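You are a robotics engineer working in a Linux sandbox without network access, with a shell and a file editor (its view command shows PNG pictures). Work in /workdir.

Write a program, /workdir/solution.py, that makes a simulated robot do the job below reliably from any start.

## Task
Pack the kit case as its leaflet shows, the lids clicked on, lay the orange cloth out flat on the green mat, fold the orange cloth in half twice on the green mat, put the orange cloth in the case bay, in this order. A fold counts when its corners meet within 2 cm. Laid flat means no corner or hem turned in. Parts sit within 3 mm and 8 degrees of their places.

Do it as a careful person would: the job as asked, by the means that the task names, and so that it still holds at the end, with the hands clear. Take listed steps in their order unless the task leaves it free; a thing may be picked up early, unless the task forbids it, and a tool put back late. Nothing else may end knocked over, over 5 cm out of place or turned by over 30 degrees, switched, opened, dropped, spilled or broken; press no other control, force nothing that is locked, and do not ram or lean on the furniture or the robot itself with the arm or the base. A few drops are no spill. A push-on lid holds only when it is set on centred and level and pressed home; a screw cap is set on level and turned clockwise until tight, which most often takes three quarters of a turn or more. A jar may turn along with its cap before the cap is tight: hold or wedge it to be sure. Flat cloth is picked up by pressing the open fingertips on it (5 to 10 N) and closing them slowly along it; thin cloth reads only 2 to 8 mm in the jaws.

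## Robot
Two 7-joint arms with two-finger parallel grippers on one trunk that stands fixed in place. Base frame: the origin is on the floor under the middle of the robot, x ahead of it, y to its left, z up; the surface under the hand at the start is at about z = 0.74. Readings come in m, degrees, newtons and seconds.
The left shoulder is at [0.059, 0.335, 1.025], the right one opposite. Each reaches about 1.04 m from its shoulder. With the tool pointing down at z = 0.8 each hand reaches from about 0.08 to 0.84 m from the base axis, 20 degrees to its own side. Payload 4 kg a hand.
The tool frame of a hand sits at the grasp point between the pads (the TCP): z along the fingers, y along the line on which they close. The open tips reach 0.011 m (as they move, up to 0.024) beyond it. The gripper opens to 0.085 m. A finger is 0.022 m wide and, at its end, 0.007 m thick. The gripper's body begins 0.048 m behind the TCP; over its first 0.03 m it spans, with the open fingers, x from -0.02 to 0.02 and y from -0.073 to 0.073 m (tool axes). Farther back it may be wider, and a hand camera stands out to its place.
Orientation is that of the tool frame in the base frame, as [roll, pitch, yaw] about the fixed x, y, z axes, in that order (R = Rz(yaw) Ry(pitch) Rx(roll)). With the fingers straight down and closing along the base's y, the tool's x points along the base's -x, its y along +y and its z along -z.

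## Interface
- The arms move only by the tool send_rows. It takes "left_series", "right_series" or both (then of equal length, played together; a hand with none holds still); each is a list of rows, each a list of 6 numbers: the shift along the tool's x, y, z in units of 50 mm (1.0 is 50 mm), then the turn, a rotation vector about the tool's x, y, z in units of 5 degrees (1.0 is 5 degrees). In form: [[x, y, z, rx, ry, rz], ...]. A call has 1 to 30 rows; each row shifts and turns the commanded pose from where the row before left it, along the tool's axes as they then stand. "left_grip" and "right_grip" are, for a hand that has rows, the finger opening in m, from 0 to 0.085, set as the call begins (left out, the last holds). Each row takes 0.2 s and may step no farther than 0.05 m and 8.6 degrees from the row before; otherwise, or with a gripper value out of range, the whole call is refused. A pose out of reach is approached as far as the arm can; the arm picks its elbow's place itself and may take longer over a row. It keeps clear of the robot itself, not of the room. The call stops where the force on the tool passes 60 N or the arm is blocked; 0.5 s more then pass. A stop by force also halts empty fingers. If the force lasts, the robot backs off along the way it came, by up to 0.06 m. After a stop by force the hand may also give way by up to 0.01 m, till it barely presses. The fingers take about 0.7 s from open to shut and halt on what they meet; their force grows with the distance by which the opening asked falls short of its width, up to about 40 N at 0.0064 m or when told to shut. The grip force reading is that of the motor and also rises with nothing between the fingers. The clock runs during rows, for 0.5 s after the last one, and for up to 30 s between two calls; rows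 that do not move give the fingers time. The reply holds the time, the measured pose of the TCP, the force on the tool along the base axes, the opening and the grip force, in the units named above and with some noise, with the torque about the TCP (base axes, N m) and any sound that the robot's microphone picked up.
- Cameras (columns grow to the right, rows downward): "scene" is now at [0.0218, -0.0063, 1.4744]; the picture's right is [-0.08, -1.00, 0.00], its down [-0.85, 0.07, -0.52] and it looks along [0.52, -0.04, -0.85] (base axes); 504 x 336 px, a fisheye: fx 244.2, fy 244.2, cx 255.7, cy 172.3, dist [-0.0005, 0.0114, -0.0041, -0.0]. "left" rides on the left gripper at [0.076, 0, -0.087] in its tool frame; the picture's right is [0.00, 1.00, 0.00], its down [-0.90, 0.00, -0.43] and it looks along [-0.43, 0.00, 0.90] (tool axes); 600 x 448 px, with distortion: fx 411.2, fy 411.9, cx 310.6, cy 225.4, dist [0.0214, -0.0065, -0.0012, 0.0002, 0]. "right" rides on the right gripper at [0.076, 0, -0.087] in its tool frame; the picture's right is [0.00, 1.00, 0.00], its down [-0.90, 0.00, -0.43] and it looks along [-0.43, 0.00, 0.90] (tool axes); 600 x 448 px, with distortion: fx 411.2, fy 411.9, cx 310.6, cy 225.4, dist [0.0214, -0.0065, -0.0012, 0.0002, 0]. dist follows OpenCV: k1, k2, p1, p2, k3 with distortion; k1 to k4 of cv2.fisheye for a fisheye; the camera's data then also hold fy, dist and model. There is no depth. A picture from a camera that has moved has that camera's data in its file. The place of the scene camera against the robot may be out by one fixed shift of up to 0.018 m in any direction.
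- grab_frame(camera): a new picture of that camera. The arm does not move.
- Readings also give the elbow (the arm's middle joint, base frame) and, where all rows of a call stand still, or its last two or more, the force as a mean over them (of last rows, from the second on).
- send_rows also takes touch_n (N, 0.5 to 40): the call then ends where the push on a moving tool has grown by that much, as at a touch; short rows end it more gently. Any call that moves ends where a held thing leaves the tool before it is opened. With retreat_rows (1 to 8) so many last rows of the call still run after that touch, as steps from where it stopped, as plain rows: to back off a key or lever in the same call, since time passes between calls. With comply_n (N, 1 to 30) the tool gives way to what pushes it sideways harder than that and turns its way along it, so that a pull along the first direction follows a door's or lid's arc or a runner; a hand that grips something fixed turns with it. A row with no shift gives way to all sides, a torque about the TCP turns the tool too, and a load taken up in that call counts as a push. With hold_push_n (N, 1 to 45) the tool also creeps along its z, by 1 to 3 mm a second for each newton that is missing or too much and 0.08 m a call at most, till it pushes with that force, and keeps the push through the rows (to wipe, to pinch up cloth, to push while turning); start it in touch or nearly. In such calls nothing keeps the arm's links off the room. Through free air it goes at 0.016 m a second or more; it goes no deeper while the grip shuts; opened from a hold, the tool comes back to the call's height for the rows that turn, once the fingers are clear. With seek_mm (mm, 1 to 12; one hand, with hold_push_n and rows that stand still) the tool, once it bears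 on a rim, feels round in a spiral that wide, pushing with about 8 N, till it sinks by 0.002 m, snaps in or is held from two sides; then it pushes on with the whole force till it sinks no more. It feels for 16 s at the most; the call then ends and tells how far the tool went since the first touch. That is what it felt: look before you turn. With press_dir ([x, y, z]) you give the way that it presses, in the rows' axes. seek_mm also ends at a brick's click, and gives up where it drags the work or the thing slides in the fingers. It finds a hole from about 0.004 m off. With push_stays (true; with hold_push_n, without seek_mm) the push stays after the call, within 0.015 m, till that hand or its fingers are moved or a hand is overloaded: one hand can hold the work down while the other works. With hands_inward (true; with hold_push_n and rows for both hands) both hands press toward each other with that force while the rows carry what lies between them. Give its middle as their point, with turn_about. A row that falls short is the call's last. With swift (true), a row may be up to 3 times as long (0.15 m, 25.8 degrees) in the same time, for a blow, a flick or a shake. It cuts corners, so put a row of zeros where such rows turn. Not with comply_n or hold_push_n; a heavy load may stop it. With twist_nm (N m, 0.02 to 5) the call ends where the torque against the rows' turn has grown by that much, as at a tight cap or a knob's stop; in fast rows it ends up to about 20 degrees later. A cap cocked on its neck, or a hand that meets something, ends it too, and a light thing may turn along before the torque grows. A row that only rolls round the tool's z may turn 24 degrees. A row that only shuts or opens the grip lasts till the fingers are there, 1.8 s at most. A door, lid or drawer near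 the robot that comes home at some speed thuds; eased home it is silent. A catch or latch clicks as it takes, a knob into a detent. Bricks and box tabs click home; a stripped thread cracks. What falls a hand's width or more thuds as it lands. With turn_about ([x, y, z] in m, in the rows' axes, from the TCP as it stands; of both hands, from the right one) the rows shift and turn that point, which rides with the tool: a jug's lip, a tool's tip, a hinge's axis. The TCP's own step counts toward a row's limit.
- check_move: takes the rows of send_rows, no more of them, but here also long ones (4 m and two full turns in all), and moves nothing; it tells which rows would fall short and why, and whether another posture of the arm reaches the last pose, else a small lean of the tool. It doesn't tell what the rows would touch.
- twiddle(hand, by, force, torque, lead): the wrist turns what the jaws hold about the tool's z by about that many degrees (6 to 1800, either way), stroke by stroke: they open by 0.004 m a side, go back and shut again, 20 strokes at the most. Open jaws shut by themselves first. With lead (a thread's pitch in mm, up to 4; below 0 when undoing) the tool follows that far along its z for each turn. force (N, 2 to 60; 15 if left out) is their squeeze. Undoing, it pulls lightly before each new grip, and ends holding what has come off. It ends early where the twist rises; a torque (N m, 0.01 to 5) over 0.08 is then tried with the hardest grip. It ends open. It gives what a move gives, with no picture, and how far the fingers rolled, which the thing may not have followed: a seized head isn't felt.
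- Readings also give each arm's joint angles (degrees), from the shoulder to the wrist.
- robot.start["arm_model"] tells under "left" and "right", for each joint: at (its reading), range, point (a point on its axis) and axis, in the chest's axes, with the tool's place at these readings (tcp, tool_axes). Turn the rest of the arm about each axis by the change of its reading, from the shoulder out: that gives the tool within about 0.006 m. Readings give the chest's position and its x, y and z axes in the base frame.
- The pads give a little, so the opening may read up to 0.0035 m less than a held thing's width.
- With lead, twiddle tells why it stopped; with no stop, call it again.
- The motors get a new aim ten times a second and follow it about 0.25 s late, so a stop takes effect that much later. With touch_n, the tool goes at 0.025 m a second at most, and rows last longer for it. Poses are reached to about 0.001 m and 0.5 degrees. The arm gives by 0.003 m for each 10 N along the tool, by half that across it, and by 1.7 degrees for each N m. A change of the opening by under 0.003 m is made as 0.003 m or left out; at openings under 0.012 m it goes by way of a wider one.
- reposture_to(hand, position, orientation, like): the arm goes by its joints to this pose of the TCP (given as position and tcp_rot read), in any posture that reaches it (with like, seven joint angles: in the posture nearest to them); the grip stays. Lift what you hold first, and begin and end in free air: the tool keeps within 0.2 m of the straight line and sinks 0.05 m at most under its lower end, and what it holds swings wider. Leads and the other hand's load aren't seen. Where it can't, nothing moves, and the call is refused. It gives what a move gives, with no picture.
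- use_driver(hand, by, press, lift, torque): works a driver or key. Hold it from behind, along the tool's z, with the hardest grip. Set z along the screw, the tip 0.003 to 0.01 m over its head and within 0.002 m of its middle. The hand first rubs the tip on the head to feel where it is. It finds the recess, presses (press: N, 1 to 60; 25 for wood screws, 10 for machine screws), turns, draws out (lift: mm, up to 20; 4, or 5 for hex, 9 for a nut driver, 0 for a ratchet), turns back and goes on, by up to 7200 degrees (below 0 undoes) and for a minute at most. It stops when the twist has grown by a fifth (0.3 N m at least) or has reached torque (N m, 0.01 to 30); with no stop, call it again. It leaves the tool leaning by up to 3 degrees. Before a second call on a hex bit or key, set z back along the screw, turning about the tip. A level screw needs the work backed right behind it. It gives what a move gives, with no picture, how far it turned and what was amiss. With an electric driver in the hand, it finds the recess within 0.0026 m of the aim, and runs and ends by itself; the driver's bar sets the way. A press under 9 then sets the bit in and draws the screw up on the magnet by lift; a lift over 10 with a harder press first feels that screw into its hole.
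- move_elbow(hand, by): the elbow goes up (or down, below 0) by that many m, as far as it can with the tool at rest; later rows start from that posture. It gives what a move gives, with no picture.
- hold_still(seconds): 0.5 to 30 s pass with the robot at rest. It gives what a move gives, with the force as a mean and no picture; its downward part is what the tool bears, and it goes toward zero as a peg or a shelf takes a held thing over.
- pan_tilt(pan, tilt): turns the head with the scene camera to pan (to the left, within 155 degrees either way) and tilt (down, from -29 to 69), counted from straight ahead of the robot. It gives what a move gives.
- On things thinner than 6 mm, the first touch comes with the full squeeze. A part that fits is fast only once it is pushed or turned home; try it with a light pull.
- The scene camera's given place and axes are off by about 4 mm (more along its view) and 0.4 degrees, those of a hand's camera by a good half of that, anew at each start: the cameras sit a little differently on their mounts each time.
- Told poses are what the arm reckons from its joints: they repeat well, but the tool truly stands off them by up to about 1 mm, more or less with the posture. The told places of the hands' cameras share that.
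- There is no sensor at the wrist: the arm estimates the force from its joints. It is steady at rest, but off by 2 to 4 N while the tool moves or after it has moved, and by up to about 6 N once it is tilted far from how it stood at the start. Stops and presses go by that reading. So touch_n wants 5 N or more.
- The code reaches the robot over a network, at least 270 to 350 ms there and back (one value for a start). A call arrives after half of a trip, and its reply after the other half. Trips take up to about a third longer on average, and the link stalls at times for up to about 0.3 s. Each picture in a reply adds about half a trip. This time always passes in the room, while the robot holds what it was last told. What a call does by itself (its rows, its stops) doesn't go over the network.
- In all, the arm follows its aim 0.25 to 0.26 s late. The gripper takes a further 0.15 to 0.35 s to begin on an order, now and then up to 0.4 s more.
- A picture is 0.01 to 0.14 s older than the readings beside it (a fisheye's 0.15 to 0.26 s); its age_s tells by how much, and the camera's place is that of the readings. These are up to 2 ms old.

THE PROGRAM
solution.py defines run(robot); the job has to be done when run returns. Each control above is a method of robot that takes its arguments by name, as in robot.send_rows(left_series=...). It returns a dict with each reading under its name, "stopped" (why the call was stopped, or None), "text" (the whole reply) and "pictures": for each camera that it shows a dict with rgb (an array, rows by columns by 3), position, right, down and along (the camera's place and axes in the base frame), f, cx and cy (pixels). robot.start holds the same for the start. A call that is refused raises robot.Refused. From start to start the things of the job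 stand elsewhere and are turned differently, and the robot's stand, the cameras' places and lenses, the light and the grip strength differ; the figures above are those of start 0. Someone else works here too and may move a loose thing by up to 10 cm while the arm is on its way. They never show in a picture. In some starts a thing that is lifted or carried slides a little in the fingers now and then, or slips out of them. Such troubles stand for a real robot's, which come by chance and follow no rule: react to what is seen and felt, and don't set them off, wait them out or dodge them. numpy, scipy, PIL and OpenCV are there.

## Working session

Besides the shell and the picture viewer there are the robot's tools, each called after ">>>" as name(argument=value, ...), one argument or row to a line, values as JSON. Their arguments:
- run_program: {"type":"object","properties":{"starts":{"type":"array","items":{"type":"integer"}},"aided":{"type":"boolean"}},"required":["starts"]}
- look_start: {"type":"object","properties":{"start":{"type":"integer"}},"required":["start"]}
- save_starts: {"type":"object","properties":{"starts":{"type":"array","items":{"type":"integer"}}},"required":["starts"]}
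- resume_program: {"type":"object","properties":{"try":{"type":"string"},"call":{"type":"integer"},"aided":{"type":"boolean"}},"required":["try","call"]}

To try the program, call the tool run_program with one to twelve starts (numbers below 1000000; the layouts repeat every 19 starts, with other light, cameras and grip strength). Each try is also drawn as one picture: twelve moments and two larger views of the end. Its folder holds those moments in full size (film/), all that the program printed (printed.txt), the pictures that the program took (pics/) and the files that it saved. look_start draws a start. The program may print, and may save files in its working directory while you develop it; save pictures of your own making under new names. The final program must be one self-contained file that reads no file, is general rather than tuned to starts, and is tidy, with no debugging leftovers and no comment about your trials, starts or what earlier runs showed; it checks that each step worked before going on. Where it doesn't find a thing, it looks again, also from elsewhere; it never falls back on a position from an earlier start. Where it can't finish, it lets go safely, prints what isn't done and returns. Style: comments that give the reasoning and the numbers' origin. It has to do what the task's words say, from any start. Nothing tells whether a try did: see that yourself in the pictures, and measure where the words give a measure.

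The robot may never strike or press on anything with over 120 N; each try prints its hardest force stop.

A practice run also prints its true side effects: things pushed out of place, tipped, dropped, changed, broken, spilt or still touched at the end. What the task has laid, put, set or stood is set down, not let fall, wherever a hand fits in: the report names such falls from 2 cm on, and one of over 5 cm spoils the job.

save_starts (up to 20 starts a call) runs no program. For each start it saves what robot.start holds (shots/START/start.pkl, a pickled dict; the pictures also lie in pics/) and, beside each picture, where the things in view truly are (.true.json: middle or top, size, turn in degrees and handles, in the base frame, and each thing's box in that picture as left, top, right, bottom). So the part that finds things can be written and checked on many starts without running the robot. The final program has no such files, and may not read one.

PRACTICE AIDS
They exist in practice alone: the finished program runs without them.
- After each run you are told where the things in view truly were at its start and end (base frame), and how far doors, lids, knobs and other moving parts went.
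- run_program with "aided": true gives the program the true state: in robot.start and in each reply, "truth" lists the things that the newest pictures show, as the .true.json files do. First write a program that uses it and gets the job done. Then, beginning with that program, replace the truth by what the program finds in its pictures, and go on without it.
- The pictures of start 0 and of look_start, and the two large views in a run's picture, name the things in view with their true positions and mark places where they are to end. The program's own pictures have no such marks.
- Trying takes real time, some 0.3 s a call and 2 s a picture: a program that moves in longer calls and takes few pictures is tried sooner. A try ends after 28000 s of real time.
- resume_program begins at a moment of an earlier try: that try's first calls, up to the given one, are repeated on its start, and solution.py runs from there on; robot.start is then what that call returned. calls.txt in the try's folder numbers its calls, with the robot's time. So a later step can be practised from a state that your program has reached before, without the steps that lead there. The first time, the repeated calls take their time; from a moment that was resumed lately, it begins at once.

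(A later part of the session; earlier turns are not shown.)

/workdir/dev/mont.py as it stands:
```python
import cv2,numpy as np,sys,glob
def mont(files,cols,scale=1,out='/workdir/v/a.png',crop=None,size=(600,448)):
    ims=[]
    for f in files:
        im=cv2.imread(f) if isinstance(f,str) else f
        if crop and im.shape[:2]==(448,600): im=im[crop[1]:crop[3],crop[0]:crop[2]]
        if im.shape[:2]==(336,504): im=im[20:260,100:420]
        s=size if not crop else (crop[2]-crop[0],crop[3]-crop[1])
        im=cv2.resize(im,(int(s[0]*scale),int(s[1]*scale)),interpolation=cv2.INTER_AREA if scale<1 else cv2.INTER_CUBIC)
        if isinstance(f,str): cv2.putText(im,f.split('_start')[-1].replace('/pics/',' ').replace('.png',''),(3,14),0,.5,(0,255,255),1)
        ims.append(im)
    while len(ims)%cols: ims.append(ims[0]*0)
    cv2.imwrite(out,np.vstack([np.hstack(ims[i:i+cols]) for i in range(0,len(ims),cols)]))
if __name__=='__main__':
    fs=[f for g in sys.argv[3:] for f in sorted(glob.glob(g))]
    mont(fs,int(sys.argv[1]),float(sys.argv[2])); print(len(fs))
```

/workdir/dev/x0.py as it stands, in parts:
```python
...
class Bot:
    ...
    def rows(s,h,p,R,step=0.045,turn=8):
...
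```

>>> run_program(
  starts=[0,2],
  aided=true,
)

```text
start 0: the program ran to its end; ended at 45 s after 24 calls; force stops 0; side effects: none; picture: runs/004_start0/film.png
truly, at the start (base frame, m): red parts pot middle [0.435, 0.073, 0.761], turned -96.0 degrees; yellow parts pot middle [0.439, 0.249, 0.761], turned -89.0 degrees; blue parts pot middle [0.419, 0.152, 0.761], turned -117.0 degrees; dark pusher middle [0.341, 0.055, 0.768], turned -179.0 degrees; red pot lid middle [0.346, 0.214, 0.748], turned 1.0 degrees; yellow pot lid middle [0.42, -0.093, 0.748], turned -145.0 degrees; blue pot lid middle [0.358, 0.3, 0.748], turned 106.0 degrees; orange cloth middle [0.657, -0.2, 0.758], its own corners [[0.542, -0.182, 0.741], [0.614, -0.3, 0.741], [0.774, -0.268, 0.741], [0.694, -0.141, 0.741]], 33% lying open; green mat top [0.535, -0.215, 0.74], turned -90.0 degrees; case bay top [0.621, 0.15, 0.746], turned -90.0 degrees; kit case middle [0.595, 0.15, 0.755], turned -90.0 degrees; black lock pack middle [0.495, 0.42, 0.748], turned -86.0 degrees; red lock pack middle [0.605, 0.42, 0.748], turned -93.0 degrees; blue lock pack middle [0.715, 0.42, 0.748], turned -88.0 degrees; brown mailer right inner wall middle [0.555, 0.521, 0.741], turned to 0.0 degrees (shut 90.0, open 0.0); brown mailer right wall top middle [0.555, 0.555, 0.741], turned to 0.0 degrees (shut 90.0, open 0.0)
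truly, at the end (base frame, m): red parts pot middle [0.435, 0.073, 0.761], turned -96.0 degrees; yellow parts pot middle [0.439, 0.249, 0.761], turned -89.0 degrees; blue parts pot middle [0.419, 0.152, 0.761], turned -117.0 degrees; dark pusher middle [0.341, 0.055, 0.768], turned -179.0 degrees; red pot lid middle [0.346, 0.214, 0.748], turned 1.0 degrees; yellow pot lid middle [0.42, -0.093, 0.748], turned -145.0 degrees; blue pot lid middle [0.358, 0.3, 0.748], turned 106.0 degrees; orange cloth middle [0.502, -0.219, 0.753], its own corners [[0.317, -0.214, 0.741], [0.456, -0.195, 0.741], [0.661, -0.254, 0.741], [0.528, -0.22, 0.747]], 37% lying open; green mat top [0.535, -0.215, 0.74], turned -90.0 degrees; case bay top [0.621, 0.15, 0.746], turned -90.0 degrees; kit case middle [0.595, 0.15, 0.755], turned -90.0 degrees; black lock pack middle [0.495, 0.42, 0.748], turned -86.0 degrees; red lock pack middle [0.605, 0.42, 0.748], turned -93.0 degrees; brown mailer right inner wall middle [0.555, 0.521, 0.741], turned to 0.0 degrees (shut 90.0, open 0.0); blue lock pack middle [0.715, 0.42, 0.748], turned -88.0 degrees; brown mailer right front ear middle [0.468, 0.6, 0.741], turned to -0.0 degrees (shut 90.0, open 0.0)
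truly, parts that move: brown mailer right inner wall turns from 90 (shut) to 0 (open) degrees: 0 at the start, 0 to 0 on the way, 0 at the end; brown mailer right wall top turns from 90 (shut) to 0 (open) degrees: 0 at the start, 0 to 0 on the way, 0 at the end; brown mailer right front ear turns from 90 (shut) to 0 (open) degrees: -0 at the start, -0 to -0 on the way, -0 at the end
nd): the force on the tool changed by as much as was asked; the commanded pose now lies on the row's line, as far along as the tool got t 8.7 10 ["stopped in row 6 (right hand): the force on the tool changed by as much as was asked; the commanded pose now lies on the row's line, as far along as the tool got"]
look right [[0.542, -0.182, 0.741], [0.614, -0.3, 0.741], [0.774, -0.268, 0.741], [0.694, -0.141, 0.741]] 0.32 0.799
 r [0.568, -0.1851, 0.7661] [179.9, -0.1, 80.8] F [-2.1, 1.0, 7.6] w 0.0185 0.7 None t 11.5 19 ['left_mean force: [-0.3, 1.33, 0.89]', 'right_mean force: [-1.89, 0.94, 7.29]']
look right [[0.554, -0.183, 0.74], [0.614, -0.3, 0.741], [0.774, -0.268, 0.741], [0.694, -0.141, 0.741]] 0.32 0.798
 r [0.5687, -0.1856, 0.766] [179.6, 0.2, 80.8] F [-0.5, 0.9, 7.3] w 0.0023 13.7 None t 18.5 38 ['left_mean force: [-0.26, 1.33, 0.87]', 'right_mean force: [-0.28, 0.99, 6.99]']
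look right [[0.558, -0.183, 0.74], [0.613, -0.3, 0.741], [0.774, -0.268, 0.741], [0.694, -0.141, 0.741]] 0.32 0.799
 r [0.5649, -0.1867, 0.8456] [-179.9, 0.2, 80.8] F [-0.6, 0.0, 0.3] w 0.0023 13.9 None t 21.0 47 
look right [[0.564, -0.186, 0.806], [0.615, -0.301, 0.741], [0.774, -0.268, 0.741], [0.694, -0.141, 0.741]] 0.33 0.834
look left [[0.564, -0.186, 0.805], [0.615, -0.301, 0.741], [0.774, -0.268, 0.741], [0.694, -0.141, 0.741]] 0.33 0.834
 r [0.4834, -0.2148, 1.2202] [180.0, 0.2, 80.8] F [-1.1, -0.5, 0.0] w 0.0023 13.3 None t 25.4 62 
look left [[0.48, -0.213, 1.181], [0.468, -0.166, 0.99], [0.504, -0.257, 0.803], [0.463, -0.256, 0.889]] 0.12 1.208
look scene [[0.48, -0.213, 1.181], [0.47, -0.168, 0.99], [0.517, -0.253, 0.802], [0.45, -0.253, 0.889]] 0.12 1.208
look left [[0.48, -0.213, 1.181], [0.468, -0.17, 0.989], [0.509, -0.254, 0.802], [0.455, -0.257, 0.889]] 0.11 1.208
 r [0.634, -0.215, 1.1501] [179.7, 0.2, 80.8] F [-0.1, 0.1, 0.2] w 0.0023 13.5 None t 32.8 85 
 r [0.3343, -0.2137, 0.7833] [179.8, 0.2, 80.9] F [-0.5, -0.1, 0.9] w 0.0023 13.4 None t 37.1 102 
look scene [[0.331, -0.213, 0.744], [0.455, -0.195, 0.741], [0.661, -0.254, 0.741], [0.526, -0.22, 0.748]] 0.36 0.778
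 r [0.3344, -0.2139, 0.7823] [179.8, 0.2, 80.9] F [0.6, -0.6, 1.2] w 0.0403 0.1 None t 40.5 112 ['left_mean force: [0.2, 1.25, 1.19]', 'right_mean force: [-0.6, -0.24, 0.83]']
 r [0.4353, -0.2154, 1.0989] [179.9, -0.1, -180.0] F [-0.2, 0.1, -1.7] w 0.0853 0.1 None t 44.1 118 
look right [[0.317, -0.214, 0.741], [0.456, -0.195, 0.741], [0.661, -0.254, 0.741], [0.528, -0.22, 0.747]] 0.37 0.777

start 2: the program ran to its end; ended at 38 s after 24 calls; force stops 0; side effects: none; picture: runs/004_start2/film.png
truly, at the start (base frame, m): red parts pot middle [0.444, 0.209, 0.761], turned -134.0 degrees; yellow parts pot middle [0.456, 0.368, 0.761], turned -91.0 degrees; blue parts pot middle [0.384, 0.01, 0.761], turned 107.0 degrees; dark pusher middle [0.403, 0.077, 0.768], turned 118.0 degrees; red pot lid middle [0.472, 0.296, 0.748], turned -23.0 degrees; yellow pot lid middle [0.366, 0.248, 0.748], turned 4.0 degrees; blue pot lid middle [0.388, 0.324, 0.748], turned -151.0 degrees; orange cloth middle [0.619, -0.134, 0.761], its own corners [[0.522, -0.13, 0.741], [0.595, -0.234, 0.742], [0.745, -0.178, 0.741], [0.64, -0.03, 0.741]], 31% lying open; green mat top [0.585, -0.115, 0.74], turned -90.0 degrees; case bay top [0.671, 0.25, 0.746], turned -90.0 degrees; kit case middle [0.645, 0.25, 0.755], turned -90.0 degrees; black lock pack middle [0.545, 0.52, 0.748], turned -86.0 degrees; red lock pack middle [0.655, 0.52, 0.748], turned -93.0 degrees
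truly, at the end (base frame, m): red parts pot middle [0.444, 0.209, 0.761], turned -134.0 degrees; yellow parts pot middle [0.456, 0.368, 0.761], turned -91.0 degrees; blue parts pot middle [0.384, 0.01, 0.761], turned 107.0 degrees; dark pusher middle [0.403, 0.077, 0.768], turned 118.0 degrees; red pot lid middle [0.472, 0.296, 0.748], turned -23.0 degrees; yellow pot lid middle [0.366, 0.248, 0.748], turned 4.0 degrees; blue pot lid middle [0.388, 0.324, 0.748], turned -151.0 degrees; orange cloth middle [0.472, -0.127, 0.759], its own corners [[0.346, -0.149, 0.741], [0.426, -0.127, 0.743], [0.582, -0.115, 0.742], [0.443, -0.095, 0.741]], 22% lying open; green mat top [0.585, -0.115, 0.74], turned -90.0 degrees; case bay top [0.671, 0.25, 0.746], turned -90.0 degrees; kit case middle [0.645, 0.25, 0.755], turned -90.0 degrees; black lock pack middle [0.545, 0.52, 0.748], turned -86.0 degrees; red lock pack middle [0.655, 0.52, 0.748], turned -93.0 degrees
 [[0.522, -0.13, 0.741], [0.596, -0.236, 0.742], [0.745, -0.178, 0.741], [0.64, -0.03, 0.741]] 0.31 0.8
 r [0.5495, -0.1311, 0.7658] [179.6, -0.1, 87.6] F [1.9, -0.4, 7.2] w 0.0182 0.9 None t 11.4 25 ['left_mean force: [-1.02, -1.04, 0.52]', 'right_mean force: [1.79, -0.39, 7.18]']
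look right [[0.535, -0.131, 0.74], [0.597, -0.236, 0.741], [0.745, -0.178, 0.741], [0.64, -0.03, 0.741]] 0.31 0.8
 r [0.5491, -0.1313, 0.7658] [179.8, 0.1, 87.7] F [0.7, -1.1, 7.0] w 0.0023 24.8 None t 14.5 37 ['left_mean force: [-1.0, -1.05, 0.57]', 'right_mean force: [0.71, -1.17, 7.06]']
look right [[0.537, -0.13, 0.741], [0.597, -0.236, 0.742], [0.744, -0.179, 0.741], [0.641, -0.03, 0.741]] 0.31 0.799
 r [0.5457, -0.1312, 0.8462] [-179.8, 0.0, 87.8] F [0.3, -1.7, -0.8] w 0.0023 25.1 None t 17.0 46 
look right [[0.542, -0.127, 0.807], [0.601, -0.236, 0.742], [0.741, -0.179, 0.741], [0.641, -0.03, 0.741]] 0.32 0.852
look left [[0.542, -0.127, 0.806], [0.601, -0.236, 0.742], [0.741, -0.179, 0.741], [0.641, -0.03, 0.741]] 0.32 0.852
 r [0.5331, -0.1155, 1.2073] [-180.0, -0.2, 87.8] F [1.1, -1.1, -1.5] w 0.0023 24.8 None t 21.6 64 ['right hand out of reach, approached as far as the arm can: row 13 (row 13: joint 6 at its end (1 is at the shoulder); short by 0.013 m and 0.0 degrees)']
look left [[0.521, -0.111, 1.173], [0.471, -0.139, 1.004], [0.551, -0.124, 0.794], [0.548, -0.095, 0.873]] 0.1 1.199
look scene [[0.521, -0.111, 1.173], [0.464, -0.137, 1.007], [0.573, -0.12, 0.795], [0.504, -0.076, 0.876]] 0.12 1.199
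look left [[0.521, -0.111, 1.173], [0.467, -0.136, 1.006], [0.564, -0.118, 0.794], [0.523, -0.081, 0.874]] 0.12 1.199
 r [0.5506, -0.1164, 1.1997] [179.2, -0.4, 87.8] F [-0.3, -1.6, -0.9] w 0.0023 25.1 None t 26.9 79 ['right hand out of reach, approached as far as the arm can: row 1 (row 1: joint 6 at its end (1 is at the shoulder); short by 0.007 m and 1.0 degrees)']
 r [0.385, -0.1148, 0.7797] [179.3, -0.4, 87.8] F [0.6, -1.6, 0.1] w 0.0023 25.2 None t 31.1 94 
look scene [[0.374, -0.11, 0.745], [0.427, -0.127, 0.743], [0.582, -0.115, 0.742], [0.443, -0.095, 0.741]] 0.2 0.789
 r [0.3852, -0.1148, 0.78] [179.3, -0.4, 87.8] F [0.5, -1.6, -0.1] w 0.0403 0.1 None t 33.9 104 ['left_mean force: [-1.08, -1.13, 0.54]', 'right_mean force: [0.54, -1.57, 0.03]']
 r [0.4849, -0.1152, 1.0999] [-179.9, -0.2, 179.9] F [0.0, -1.1, -0.2] w 0.0851 0.0 None t 37.3 110 
look right [[0.346, -0.149, 0.741], [0.426, -0.127, 0.743], [0.582, -0.115, 0.742], [0.443, -0.095, 0.741]] 0.22 0.789
```

```bash
cd /workdir; python3 dev/mont.py 4 0.8 'runs/004_start0/pics/0[0-9][1-9]*.png' 'runs/004_start0/pics/0[12]0*.png'; grep -n "stopped in" runs/004_start0/printed.txt | cut -c1-120
```

```text
10
5: r [0.5666, -0.1861, 0.7647] [179.9, 0.1, 80.8] F [-0.9, -0.3, 1.5] w 0.04 0.1 stopped in row 6 (right hand): the forc
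```

View /workdir/v/a.png

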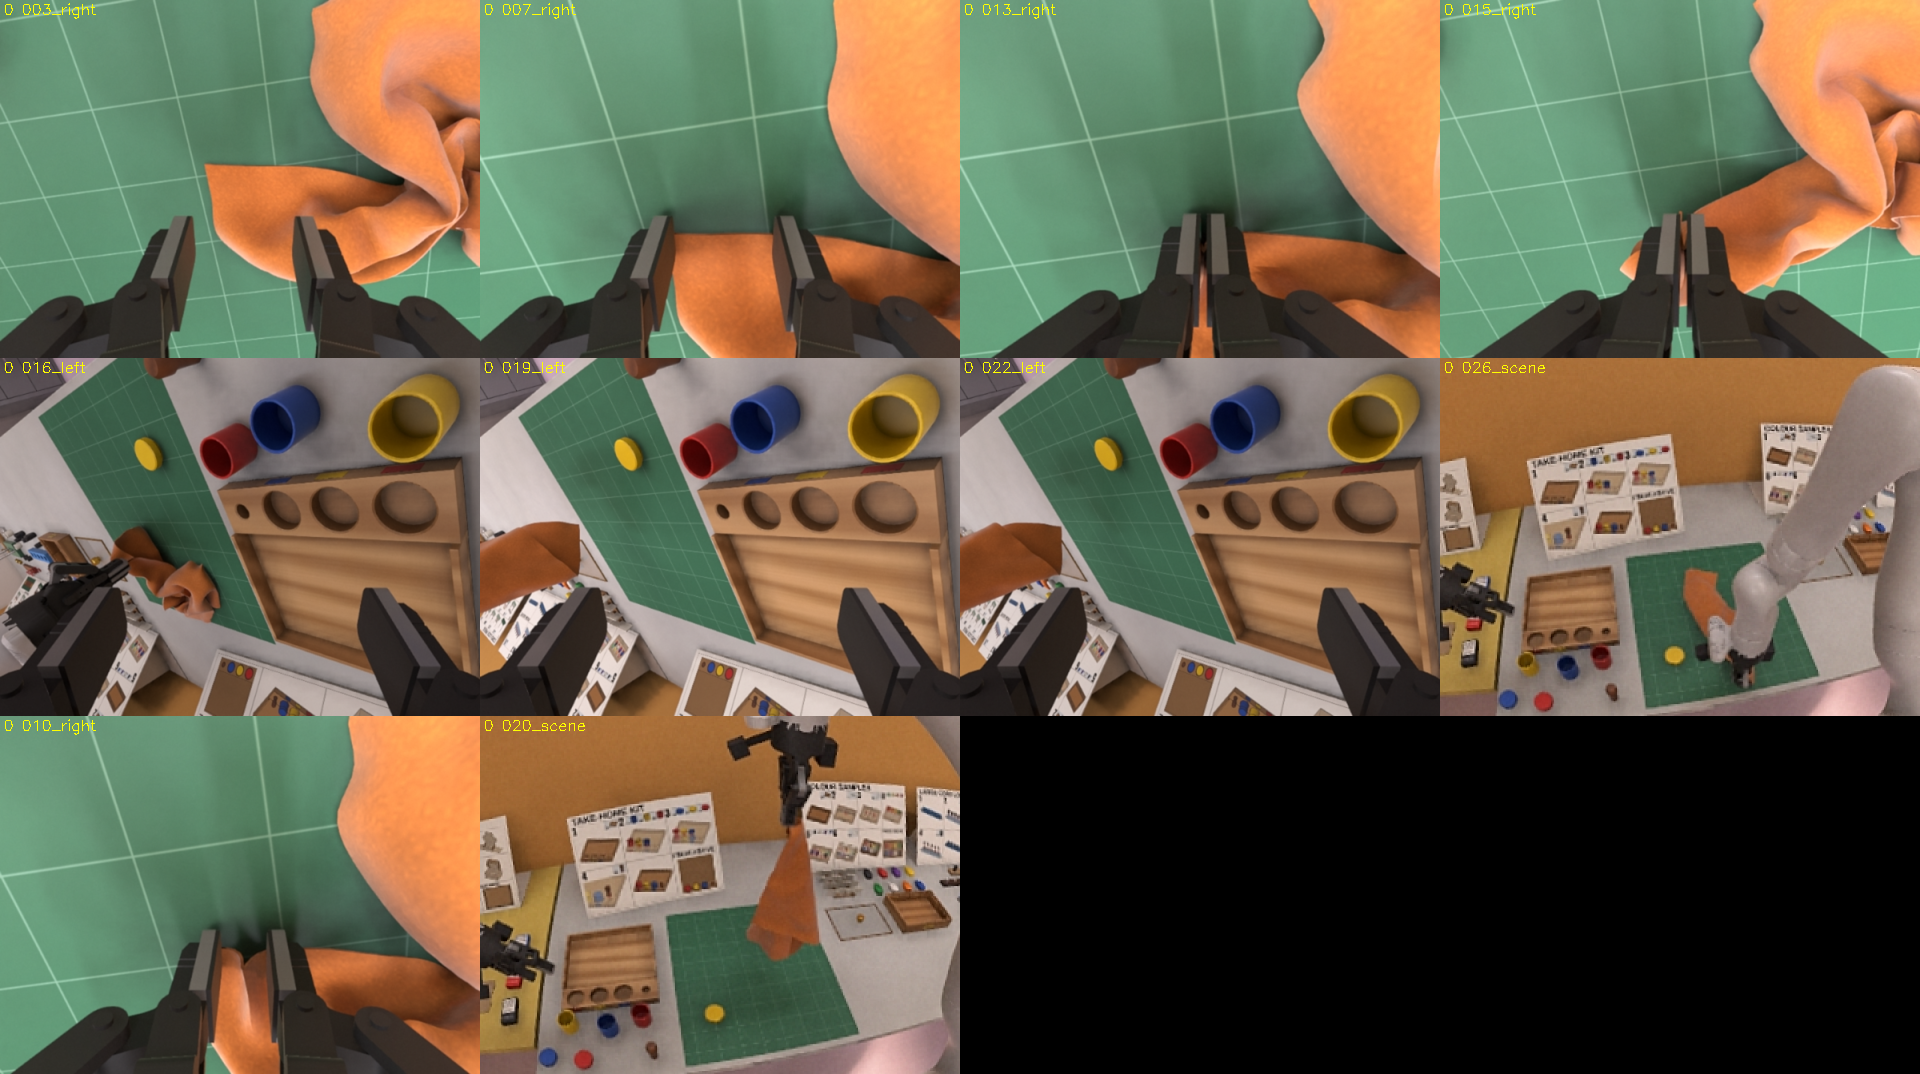

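```bash
cd /workdir
cd dev && cat > lib0.py <<'EOF'
import numpy as np, cv2, time, pickle, os, sys
from scipy.spatial.transform import Rotation as Rot
DOWN=np.diag([-1.,1,-1]); TIP=0.024
def V(*a): return np.array(a,float)
def unit(v): return v/np.linalg.norm(v)
def P(p,yaw,lean=(0,0)): return np.r_[p,yaw,lean].astype(float)
def frame(a):
    R=Rot.from_rotvec([a[5],-a[4],0],degrees=True).as_matrix()@Rot.from_euler('z',a[3],degrees=True).as_matrix()@DOWN
    return a[:3]-TIP*R[:,2],R
def unframe(h,p,R):
    z=R[:,2]; t=np.degrees(np.arccos(np.clip(-z[2],-1,1))); l=z[:2]/max(np.linalg.norm(z[:2]),1e-9)*t
    M=Rot.from_rotvec([l[1],-l[0],0],degrees=True).as_matrix().T@R@DOWN
    y=np.degrees(np.arctan2(M[1,0],M[0,0])); y=(y+45)%360-45 if h=='left' else -((-y+45)%360-45)
    return P(p+TIP*z,y,l)
def line(a,b,speed=0.2,turn=40,n=None):
    d=b-a
    if n is None: n=int(max(1,np.ceil(np.linalg.norm(d[:3])/(speed*.2)+np.linalg.norm(d[4:])/100),np.ceil((abs(d[3])+np.linalg.norm(d[4:]))/(turn*.2))))
    return [a+d*t for t in np.arange(1,n+1)/n]
class Bot:
    def __init__(s,robot): s.r=robot; s.last=dict(robot.start); s.t0=time.time(); s.truth={}; s.up(robot.start); s.out=open('log.txt','w',buffering=1)
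    def say(s,*a): print(*a,file=s.out)
    def up(s,r):
        s.last.update(r)
        for t in r.get('truth',[]) or []: s.truth[t['name']]=t
        return r
    def tcp(s,h): return np.array(s.last[h+'_position']),Rot.from_euler('xyz',s.last[h+'_tcp_rot'],degrees=True).as_matrix()
    def pose(s,h): return unframe(h,*s.tcp(h))
    def log(s,h,r,tag=''):
        a=s.pose(h)
        s.say(tag,h[0],np.round(a[:3],4),np.round(a[3:]),'F',r[h+'_contact_force'],'w',r[h+'_grip_width'],r[h+'_finger_force'],'q',[int(v) for v in r[h+'_joint angles']],'t',r['clock'],round(time.time()-s.t0), [l[:150] for l in r['text'].split('\n') if l.split(':')[0] not in KNOWN and 'allow a turn' not in l] or '')
    def play(s,paths,grips={},tag='',**k):
        n=max(len(p) for p in paths.values()); rows={}
        for h,path in paths.items():
            path=list(path)+[path[-1]]*(n-len(path)); p0,R0=s.tcp(h); rows[h]=[]
            for a in path:
                p,R=frame(a)
                rows[h].append([float(v) for v in np.round(np.r_[R0.T@(p-p0)/0.05,Rot.from_matrix(R0.T@R).as_rotvec(degrees=True)/5],6)]); p0,R0=p,R
        for i in range(0,n,30):
            a={h+'_series':rows[h][i:i+30] for h in rows}
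            if i==0: a.update({h+'_grip':float(g) for h,g in grips.items()})
            r=s.up(s.r.send_rows(**a,**k))
            for h in rows: s.log(h,r,tag)
            if r['stopped']: break
        return r
    def go(s,h,a,grip=None,**k): return s.go2({h:a},{} if grip is None else {h:grip},**k)
    def go2(s,T,grips={},speed=0.2,still=1,**k):
        n=max(len(line(s.pose(h),T[h],speed)) for h in T)
        return s.play({h:line(s.pose(h),T[h],n=n)+[T[h]]*still for h in T},grips,**k)
    def by(s,h,d,**k): return s.go(h,s.pose(h)+np.r_[d,0,0,0],**k)
    def by2(s,d,**k): return s.go2({h:s.pose(h)+np.r_[d,0,0,0] for h in H},**k)
    def grip(s,h,w,n=1,**k): return s.play({h:[s.pose(h)]*n},{h:w},**k)
    def look(s,c):
        r=s.up(s.r.grab_frame(camera=c)); t=s.truth.get('orange cloth')
        if t: s.say('look',c,t['own_corners'],t['lies_open'],t['top_z'])
        return r['pictures'][c]
    def corners(s): return np.array(s.truth['orange cloth']['own_corners'])
    def pinch(s,h,p,yaw,w=0.04,lean=(0,0),f=7,zs=0.85):
        s.go(h,P([p[0],p[1],zs],yaw,lean),grip=w,still=0)
        s.go(h,P([p[0],p[1],0.752],yaw,lean),speed=0.12)
        s.go(h,P([p[0],p[1],0.73],yaw,lean),touch_n=6,speed=0.025,still=0)
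        if w>0.03: s.grip(h,w/2,n=2,hold_push_n=f)
        return s.grip(h,0.0,n=3,hold_push_n=f)
H=('left','right')
KNOWN=['clock','chest position','chest axes','head pan, tilt']+[h+'_'+k for h in('left','right') for k in['position','tcp_rot','contact_force','moment','grip_width','finger_force','joint angles','elbow','mean force']]
EOF
cat > x2.py <<'EOF'
def run(robot):
    b=Bot(robot); mat=V(*b.truth['green mat']['top'])
    b.up(robot.pan_tilt(pan=-12,tilt=45))
    C=b.corners(); mid=V(*b.truth['orange cloth']['centre'])
    ang=lambda d:np.degrees(np.arctan2(d[1],d[0]))
    # right takes corner 1, left corner 0
    d=unit((mid-C[1])[:2]); yaw=(ang(d)-90+110)%180-110-180
    b.pinch('right',C[1][:2]+d*0.018,yaw)
    b.go('right',b.pose('right')+V(0,-0.04,0.02,0,0,20),speed=0.1)
    b.look('scene');C=b.corners()
    d=unit((mid-C[0])[:2]); yaw=(ang(d)-90-110)%180+110
    b.pinch('left',C[0][:2]+d*0.018,yaw,zs=0.9)
    b.by2([0,0,0.1],speed=0.1)
    b.look('scene')
    x=mat[0]-0.1;y=mat[1]
    b.go2({'left':P([x,y+0.08,1.13],270,(20,-25)),'right':P([x,y-0.08,1.13],-270,(20,25))},speed=0.15)
    b.look('scene')
    b.go2({'left':P([x,y+0.16,1.13],270,(20,-25)),'right':P([x,y-0.16,1.13],-270,(20,25))},speed=0.025,touch_n=5,still=0)
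    b.look('scene');b.look('left');b.look('right')
    w=(b.pose('left')[1]-b.pose('right')[1])/2-0.005
    def both(x,z,ln,s=0.15): b.go2({'left':P([x,y+w,z],270,(ln,-10)),'right':P([x,y-w,z],-270,(ln,10))},speed=s)
    both(mat[0]+0.13,1.10,35); b.look('scene')
    both(mat[0]+0.08,1.0,30)
    both(mat[0]-0.18,0.76,10); b.look('scene')
    both(mat[0]-0.19,0.745,0); b.look('scene')
    b.play({h:[b.pose(h)]*3 for h in H},{h:0.04 for h in H})
    b.by2([0,0,0.08],speed=0.1)
    b.go2({'left':P([0.45,0.3,1.0],180),'right':P([mat[0]-0.1,y,1.08],-180,(25,0))},{h:0.085 for h in H})
    b.look('right');b.look('scene')
EOF
cat lib0.py x2.py > ../solution.py
```

```text
(no output)
```

>>> run_program(
  starts=[0,2],
  aided=true,
)

```text
start 0: the program ran to its end; ended at 81 s after 34 calls; force stops 0; side effects: none; picture: runs/005_start0/film.png
truly, at the start (base frame, m): red parts pot middle [0.435, 0.073, 0.761], turned -96.0 degrees; yellow parts pot middle [0.439, 0.249, 0.761], turned -89.0 degrees; blue parts pot middle [0.419, 0.152, 0.761], turned -117.0 degrees; dark pusher middle [0.341, 0.055, 0.768], turned -179.0 degrees; red pot lid middle [0.346, 0.214, 0.748], turned 1.0 degrees; yellow pot lid middle [0.42, -0.093, 0.748], turned -145.0 degrees; blue pot lid middle [0.358, 0.3, 0.748], turned 106.0 degrees; orange cloth middle [0.657, -0.2, 0.758], its own corners [[0.542, -0.182, 0.741], [0.614, -0.3, 0.741], [0.774, -0.268, 0.741], [0.694, -0.141, 0.741]], 33% lying open; green mat top [0.535, -0.215, 0.74], turned -90.0 degrees; case bay top [0.621, 0.15, 0.746], turned -90.0 degrees; kit case middle [0.595, 0.15, 0.755], turned -90.0 degrees; black lock pack middle [0.495, 0.42, 0.748], turned -86.0 degrees; red lock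 pack middle [0.605, 0.42, 0.748], turned -93.0 degrees; blue lock pack middle [0.715, 0.42, 0.748], turned -88.0 degrees; brown mailer right inner wall middle [0.555, 0.521, 0.741], turned to 0.0 degrees (shut 90.0, open 0.0); brown mailer right wall top middle [0.555, 0.555, 0.741], turned to 0.0 degrees (shut 90.0, open 0.0)
truly, at the end (base frame, m): red parts pot middle [0.435, 0.073, 0.761], turned -96.0 degrees; yellow parts pot middle [0.439, 0.249, 0.761], turned -89.0 degrees; blue parts pot middle [0.419, 0.152, 0.761], turned -117.0 degrees; dark pusher middle [0.341, 0.055, 0.768], turned -179.0 degrees; red pot lid middle [0.346, 0.214, 0.748], turned 1.0 degrees; yellow pot lid middle [0.42, -0.093, 0.748], turned -145.0 degrees; blue pot lid middle [0.358, 0.3, 0.748], turned 106.0 degrees; orange cloth middle [0.49, -0.223, 0.743], its own corners [[0.333, -0.091, 0.741], [0.33, -0.34, 0.741], [0.669, -0.349, 0.742], [0.627, -0.112, 0.741]], 93% lying open; green mat top [0.535, -0.215, 0.74], turned -90.0 degrees; case bay top [0.621, 0.15, 0.746], turned -90.0 degrees; black lock pack middle [0.495, 0.42, 0.748], turned -86.0 degrees; red lock pack middle [0.605, 0.42, 0.748], turned -93.0 degrees; kit case middle [0.595, 0.15, 0.755], turned -90.0 degrees; brown mailer right inner wall middle [0.555, 0.521, 0.741], turned to 0.0 degrees (shut 90.0, open 0.0); brown mailer right wall top middle [0.555, 0.555, 0.741], turned to 0.0 degrees (shut 90.0, open 0.0); blue lock pack middle [0.715, 0.42, 0.748], turned -88.0 degrees
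truly, parts that move: brown mailer right inner wall turns from 90 (shut) to 0 (open) degrees: 0 at the start, 0 to 0 on the way, 0 at the end; brown mailer right wall top turns from 90 (shut) to 0 (open) degrees: 0 at the start, 0 to 0 on the way, 0 at the end; brown mailer right front ear turns from 90 (shut) to 0 (open) degrees: -0 at the start, -0 to -0 on the way, -0 at the end

start 2: the program ran to its end; ended at 83 s after 34 calls; force stops 0; side effects: none; picture: runs/005_start2/film.png
truly, at the start (base frame, m): red parts pot middle [0.444, 0.209, 0.761], turned -134.0 degrees; yellow parts pot middle [0.456, 0.368, 0.761], turned -91.0 degrees; blue parts pot middle [0.384, 0.01, 0.761], turned 107.0 degrees; dark pusher middle [0.403, 0.077, 0.768], turned 118.0 degrees; red pot lid middle [0.472, 0.296, 0.748], turned -23.0 degrees; yellow pot lid middle [0.366, 0.248, 0.748], turned 4.0 degrees; blue pot lid middle [0.388, 0.324, 0.748], turned -151.0 degrees; orange cloth middle [0.619, -0.134, 0.761], its own corners [[0.522, -0.13, 0.741], [0.595, -0.234, 0.742], [0.745, -0.178, 0.741], [0.64, -0.03, 0.741]], 31% lying open; green mat top [0.585, -0.115, 0.74], turned -90.0 degrees; case bay top [0.671, 0.25, 0.746], turned -90.0 degrees; kit case middle [0.645, 0.25, 0.755], turned -90.0 degrees; black lock pack middle [0.545, 0.52, 0.748], turned -86.0 degrees; red lock pack middle [0.655, 0.52, 0.748], turned -93.0 degrees
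truly, at the end (base frame, m): red parts pot middle [0.444, 0.209, 0.761], turned -134.0 degrees; yellow parts pot middle [0.456, 0.368, 0.761], turned -91.0 degrees; blue parts pot middle [0.378, 0.005, 0.761], turned 106.0 degrees; dark pusher middle [0.403, 0.077, 0.768], turned 118.0 degrees; red pot lid middle [0.472, 0.296, 0.748], turned -23.0 degrees; yellow pot lid middle [0.366, 0.248, 0.748], turned 4.0 degrees; blue pot lid middle [0.388, 0.324, 0.748], turned -151.0 degrees; orange cloth middle [0.581, 0.021, 0.75], its own corners [[0.376, 0.04, 0.745], [0.541, -0.048, 0.741], [0.632, 0.02, 0.741], [0.614, 0.049, 0.741]], 33% lying open; green mat top [0.585, -0.115, 0.74], turned -90.0 degrees; case bay top [0.671, 0.25, 0.746], turned -90.0 degrees; kit case middle [0.645, 0.25, 0.755], turned -90.0 degrees; black lock pack middle [0.545, 0.52, 0.748], turned -86.0 degrees; red lock pack middle [0.655, 0.52, 0.748], turned -93.0 degrees
```

```bash
cd /workdir; cut -c1-230 runs/005_start0/log.txt | sed -n '1,200p' | grep -v "^look" | sed -n '12,34p'; echo; cut -c1-230 runs/005_start2/log.txt | sed -n '13,27p'; ls runs/005_start0/pics | grep png | tr '\n' ' '; python3 dev/mont.py 4 0.75 'runs/005_start0/pics/0[1-9]*.png' 
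```

```text
 l [ 0.5598 -0.1832  0.7421] [260.   0.  -0.] F [1.5, -2.8, 7.0] w 0.0023 13.4 q [48, 75, 16, 25, -15, 80, -121] t 50.7 138 
 l [ 0.5601 -0.1829  0.8386] [260.   0.   0.] F [1.1, -2.2, 2.1] w 0.0023 13.3 q [47, 73, 16, 11, -15, 95, -123] t 52.7 146 
 r [ 0.6216 -0.3235  0.8579] [-203.    0.   20.] F [-0.7, -0.9, -1.6] w 0.0023 12.2 q [-12, 44, -3, 74, -18, 65, -4] t 52.7 146 
 l [ 0.4345 -0.1341  1.1298] [270.  20. -25.] F [1.0, -0.9, 1.6] w 0.0023 13.0 q [65, 14, 19, 79, -8, 55, -134] t 56.7 162 
 r [ 0.4352 -0.2955  1.1298] [-270.   20.   25.] F [0.9, -1.9, -1.2] w 0.0023 11.7 q [-14, -4, 6, 100, -31, 75, -63] t 56.7 162 
 l [ 0.4349 -0.0859  1.1297] [270.  20. -25.] F [-0.2, -0.6, 1.3] w 0.0023 12.8 q [62, 9, 20, 86, -9, 53, -130] t 60.3 175 ["stopped in row 12 (right hand): the force on the tool changed by as much as was asked; the commanded pose
 r [ 0.4352 -0.3438  1.1304] [-270.   20.   26.] F [0.2, 0.6, -1.1] w 0.0023 11.6 q [-18, 0, 11, 97, -32, 80, -55] t 60.3 175 ["stopped in row 12 (right hand): the force on the tool changed by as much as was asked; the commanded p
 l [ 0.666  -0.0901  1.0994] [270.  35. -10.] F [-0.4, 1.5, 0.6] w 0.0023 13.8 q [53, 35, 25, 56, -3, 55, -125] t 64.3 205 
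 r [ 0.6652 -0.3411  1.0991] [-270.   35.   10.] F [1.0, -0.6, 0.8] w 0.0023 11.3 q [-4, 15, 5, 86, -21, 47, -70] t 64.3 205 
 l [ 0.6141 -0.0913  1.0008] [270.  30. -10.] F [-1.9, -0.1, 1.1] w 0.0023 13.1 q [57, 34, 24, 74, -3, 44, -128] t 66.5 221 
 r [ 0.6146 -0.3388  0.9996] [-270.   30.   10.] F [2.8, -1.3, 0.5] w 0.0023 12.4 q [-7, 15, 3, 101, -26, 36, -62] t 66.5 221 
 l [ 0.3542 -0.0914  0.7605] [270.  10. -10.] F [1.2, -0.5, 1.2] w 0.0023 13.1 q [64, 39, 12, 108, -16, 19, -131] t 69.9 245 
 r [ 0.3564 -0.3396  0.7598] [-270.   10.   10.] F [1.1, -1.1, -0.3] w 0.0023 11.6 q [-33, 31, -22, 142, -47, 0, -28] t 69.9 245 
 l [ 0.345  -0.0908  0.7457] [270.  -0. -10.] F [-0.2, 0.3, 1.5] w 0.0023 13.0 q [54, 42, 3, 103, -19, 27, -125] t 71.8 259 
 r [ 0.3452 -0.339   0.7454] [-270.   -0.   10.] F [0.4, -1.2, -0.6] w 0.0023 11.6 q [-11, 32, 3, 135, -36, 18, -40] t 71.8 259 
 l [ 0.345  -0.0908  0.7456] [270.  -0. -10.] F [-0.2, 0.5, 1.5] w 0.0403 0.0 q [54, 42, 3, 103, -19, 27, -125] t 74.2 275 
 r [ 0.3451 -0.3389  0.7455] [-270.   -0.   10.] F [0.5, -1.0, -0.6] w 0.0403 0.0 q [-11, 32, 3, 135, -36, 18, -40] t 74.2 275 
 l [ 0.3446 -0.0907  0.8264] [270.  -0. -10.] F [-1.1, -1.2, 1.9] w 0.0403 0.1 q [55, 34, 6, 100, -15, 39, -129] t 76.0 281 
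 r [ 0.3451 -0.3394  0.8253] [-270.   -0.   10.] F [-1.1, -0.4, -2.1] w 0.0403 0.2 q [-1, 18, 14, 131, -24, 36, -54] t 76.0 281 
 l [0.4494 0.3005 0.9992] [180.   0.  -0.] F [0.1, -0.7, 1.6] w 0.0853 0.1 q [3, 12, 0, 96, 0, 70, -4] t 80.0 289 
 r [ 0.4346 -0.215   1.0805] [-180.   25.   -0.] F [1.4, -0.3, -0.4] w 0.0853 0.0 q [20, -6, -5, 107, 12, 56, -30] t 80.0 289 

 l [ 0.5238 -0.1533  0.742 ] [281.   0.  -0.] F [-1.5, -0.9, 7.1] w 0.0033 14.2 q [53, 65, 21, 49, -20, 67, -137] t 50.8 119 
 l [ 0.5223 -0.1523  0.8362] [281.   0.   0.] F [-0.9, -1.6, 1.8] w 0.0026 12.3 q [53, 59, 21, 44, -19, 78, -139] t 52.8 129 
 r [ 0.5991 -0.2568  0.8578] [-194.   -0.   20.] F [0.2, -0.8, 0.0] w 0.0 6.3 q [-5, 41, -2, 81, -21, 60, 1] t 52.8 129 
look scene [[0.523, -0.15, 0.84], [0.595, -0.26, 0.741], [0.741, -0.187, 0.741], [0.64, -0.03, 0.741]] 0.35 0.844
 l [ 0.4848 -0.0348  1.1295] [270.  20. -25.] F [0.2, -1.3, -0.6] w 0.0023 11.2 q [52, 10, 20, 85, -16, 55, -116] t 56.9 150 
 r [ 0.4847 -0.1951  1.1296] [-270.   20.   25.] F [0.9, -1.5, 1.5] w 0.0 6.0 q [6, 0, 7, 96, -27, 65, -82] t 56.9 150 
look scene [[0.484, -0.032, 1.132], [0.428, -0.028, 0.92], [0.564, -0.071, 0.741], [0.455, -0.075, 0.819]] 0.13 1.145
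 l [0.4856 0.0453 1.1305] [270.  20. -25.] F [-0.4, -2.0, 0.0] w 0.0023 11.6 q [45, 4, 22, 91, -19, 57, -106] t 61.5 165 
 r [ 0.4857 -0.2745  1.1303] [-270.   20.   25.] F [-0.1, -1.2, 1.2] w 0.0 6.2 q [-1, 1, 14, 94, -31, 72, -67] t 61.5 165 
look scene [[0.485, 0.049, 1.133], [0.409, 0.041, 0.924], [0.556, -0.009, 0.741], [0.453, 0.009, 0.82]] 0.14 1.145
look left [[0.485, 0.048, 1.133], [0.412, 0.044, 0.924], [0.556, -0.009, 0.741], [0.457, 0.002, 0.821]] 0.13 1.146
look right [[0.485, 0.048, 1.133], [0.413, 0.046, 0.923], [0.556, -0.009, 0.741], [0.453, 0.009, 0.82]] 0.14 1.146
 l [0.7158 0.04   1.1012] [270.  35. -10.] F [-0.5, -1.2, 0.7] w 0.0023 11.7 q [42, 30, 28, 65, -13, 50, -106] t 65.5 189 
 r [ 0.7152 -0.2693  1.0993] [-270.   35.   10.] F [-0.9, -2.3, 0.3] w 0.0 5.7 q [9, 21, 13, 77, -20, 48, -79] t 65.5 189 
look scene [[0.714, 0.043, 1.104], [0.691, -0.052, 0.885], [0.694, -0.005, 0.741], [0.665, 0.024, 0.789]] 0.1 1.111
000_left.png 000_right.png 000_scene.png 011_scene.png 023_scene.png 025_scene.png 027_scene.png 028_left.png 029_right.png 031_scene.png 035_scene.png 037_scene.png 042_right.png 043_scene.png 11
```

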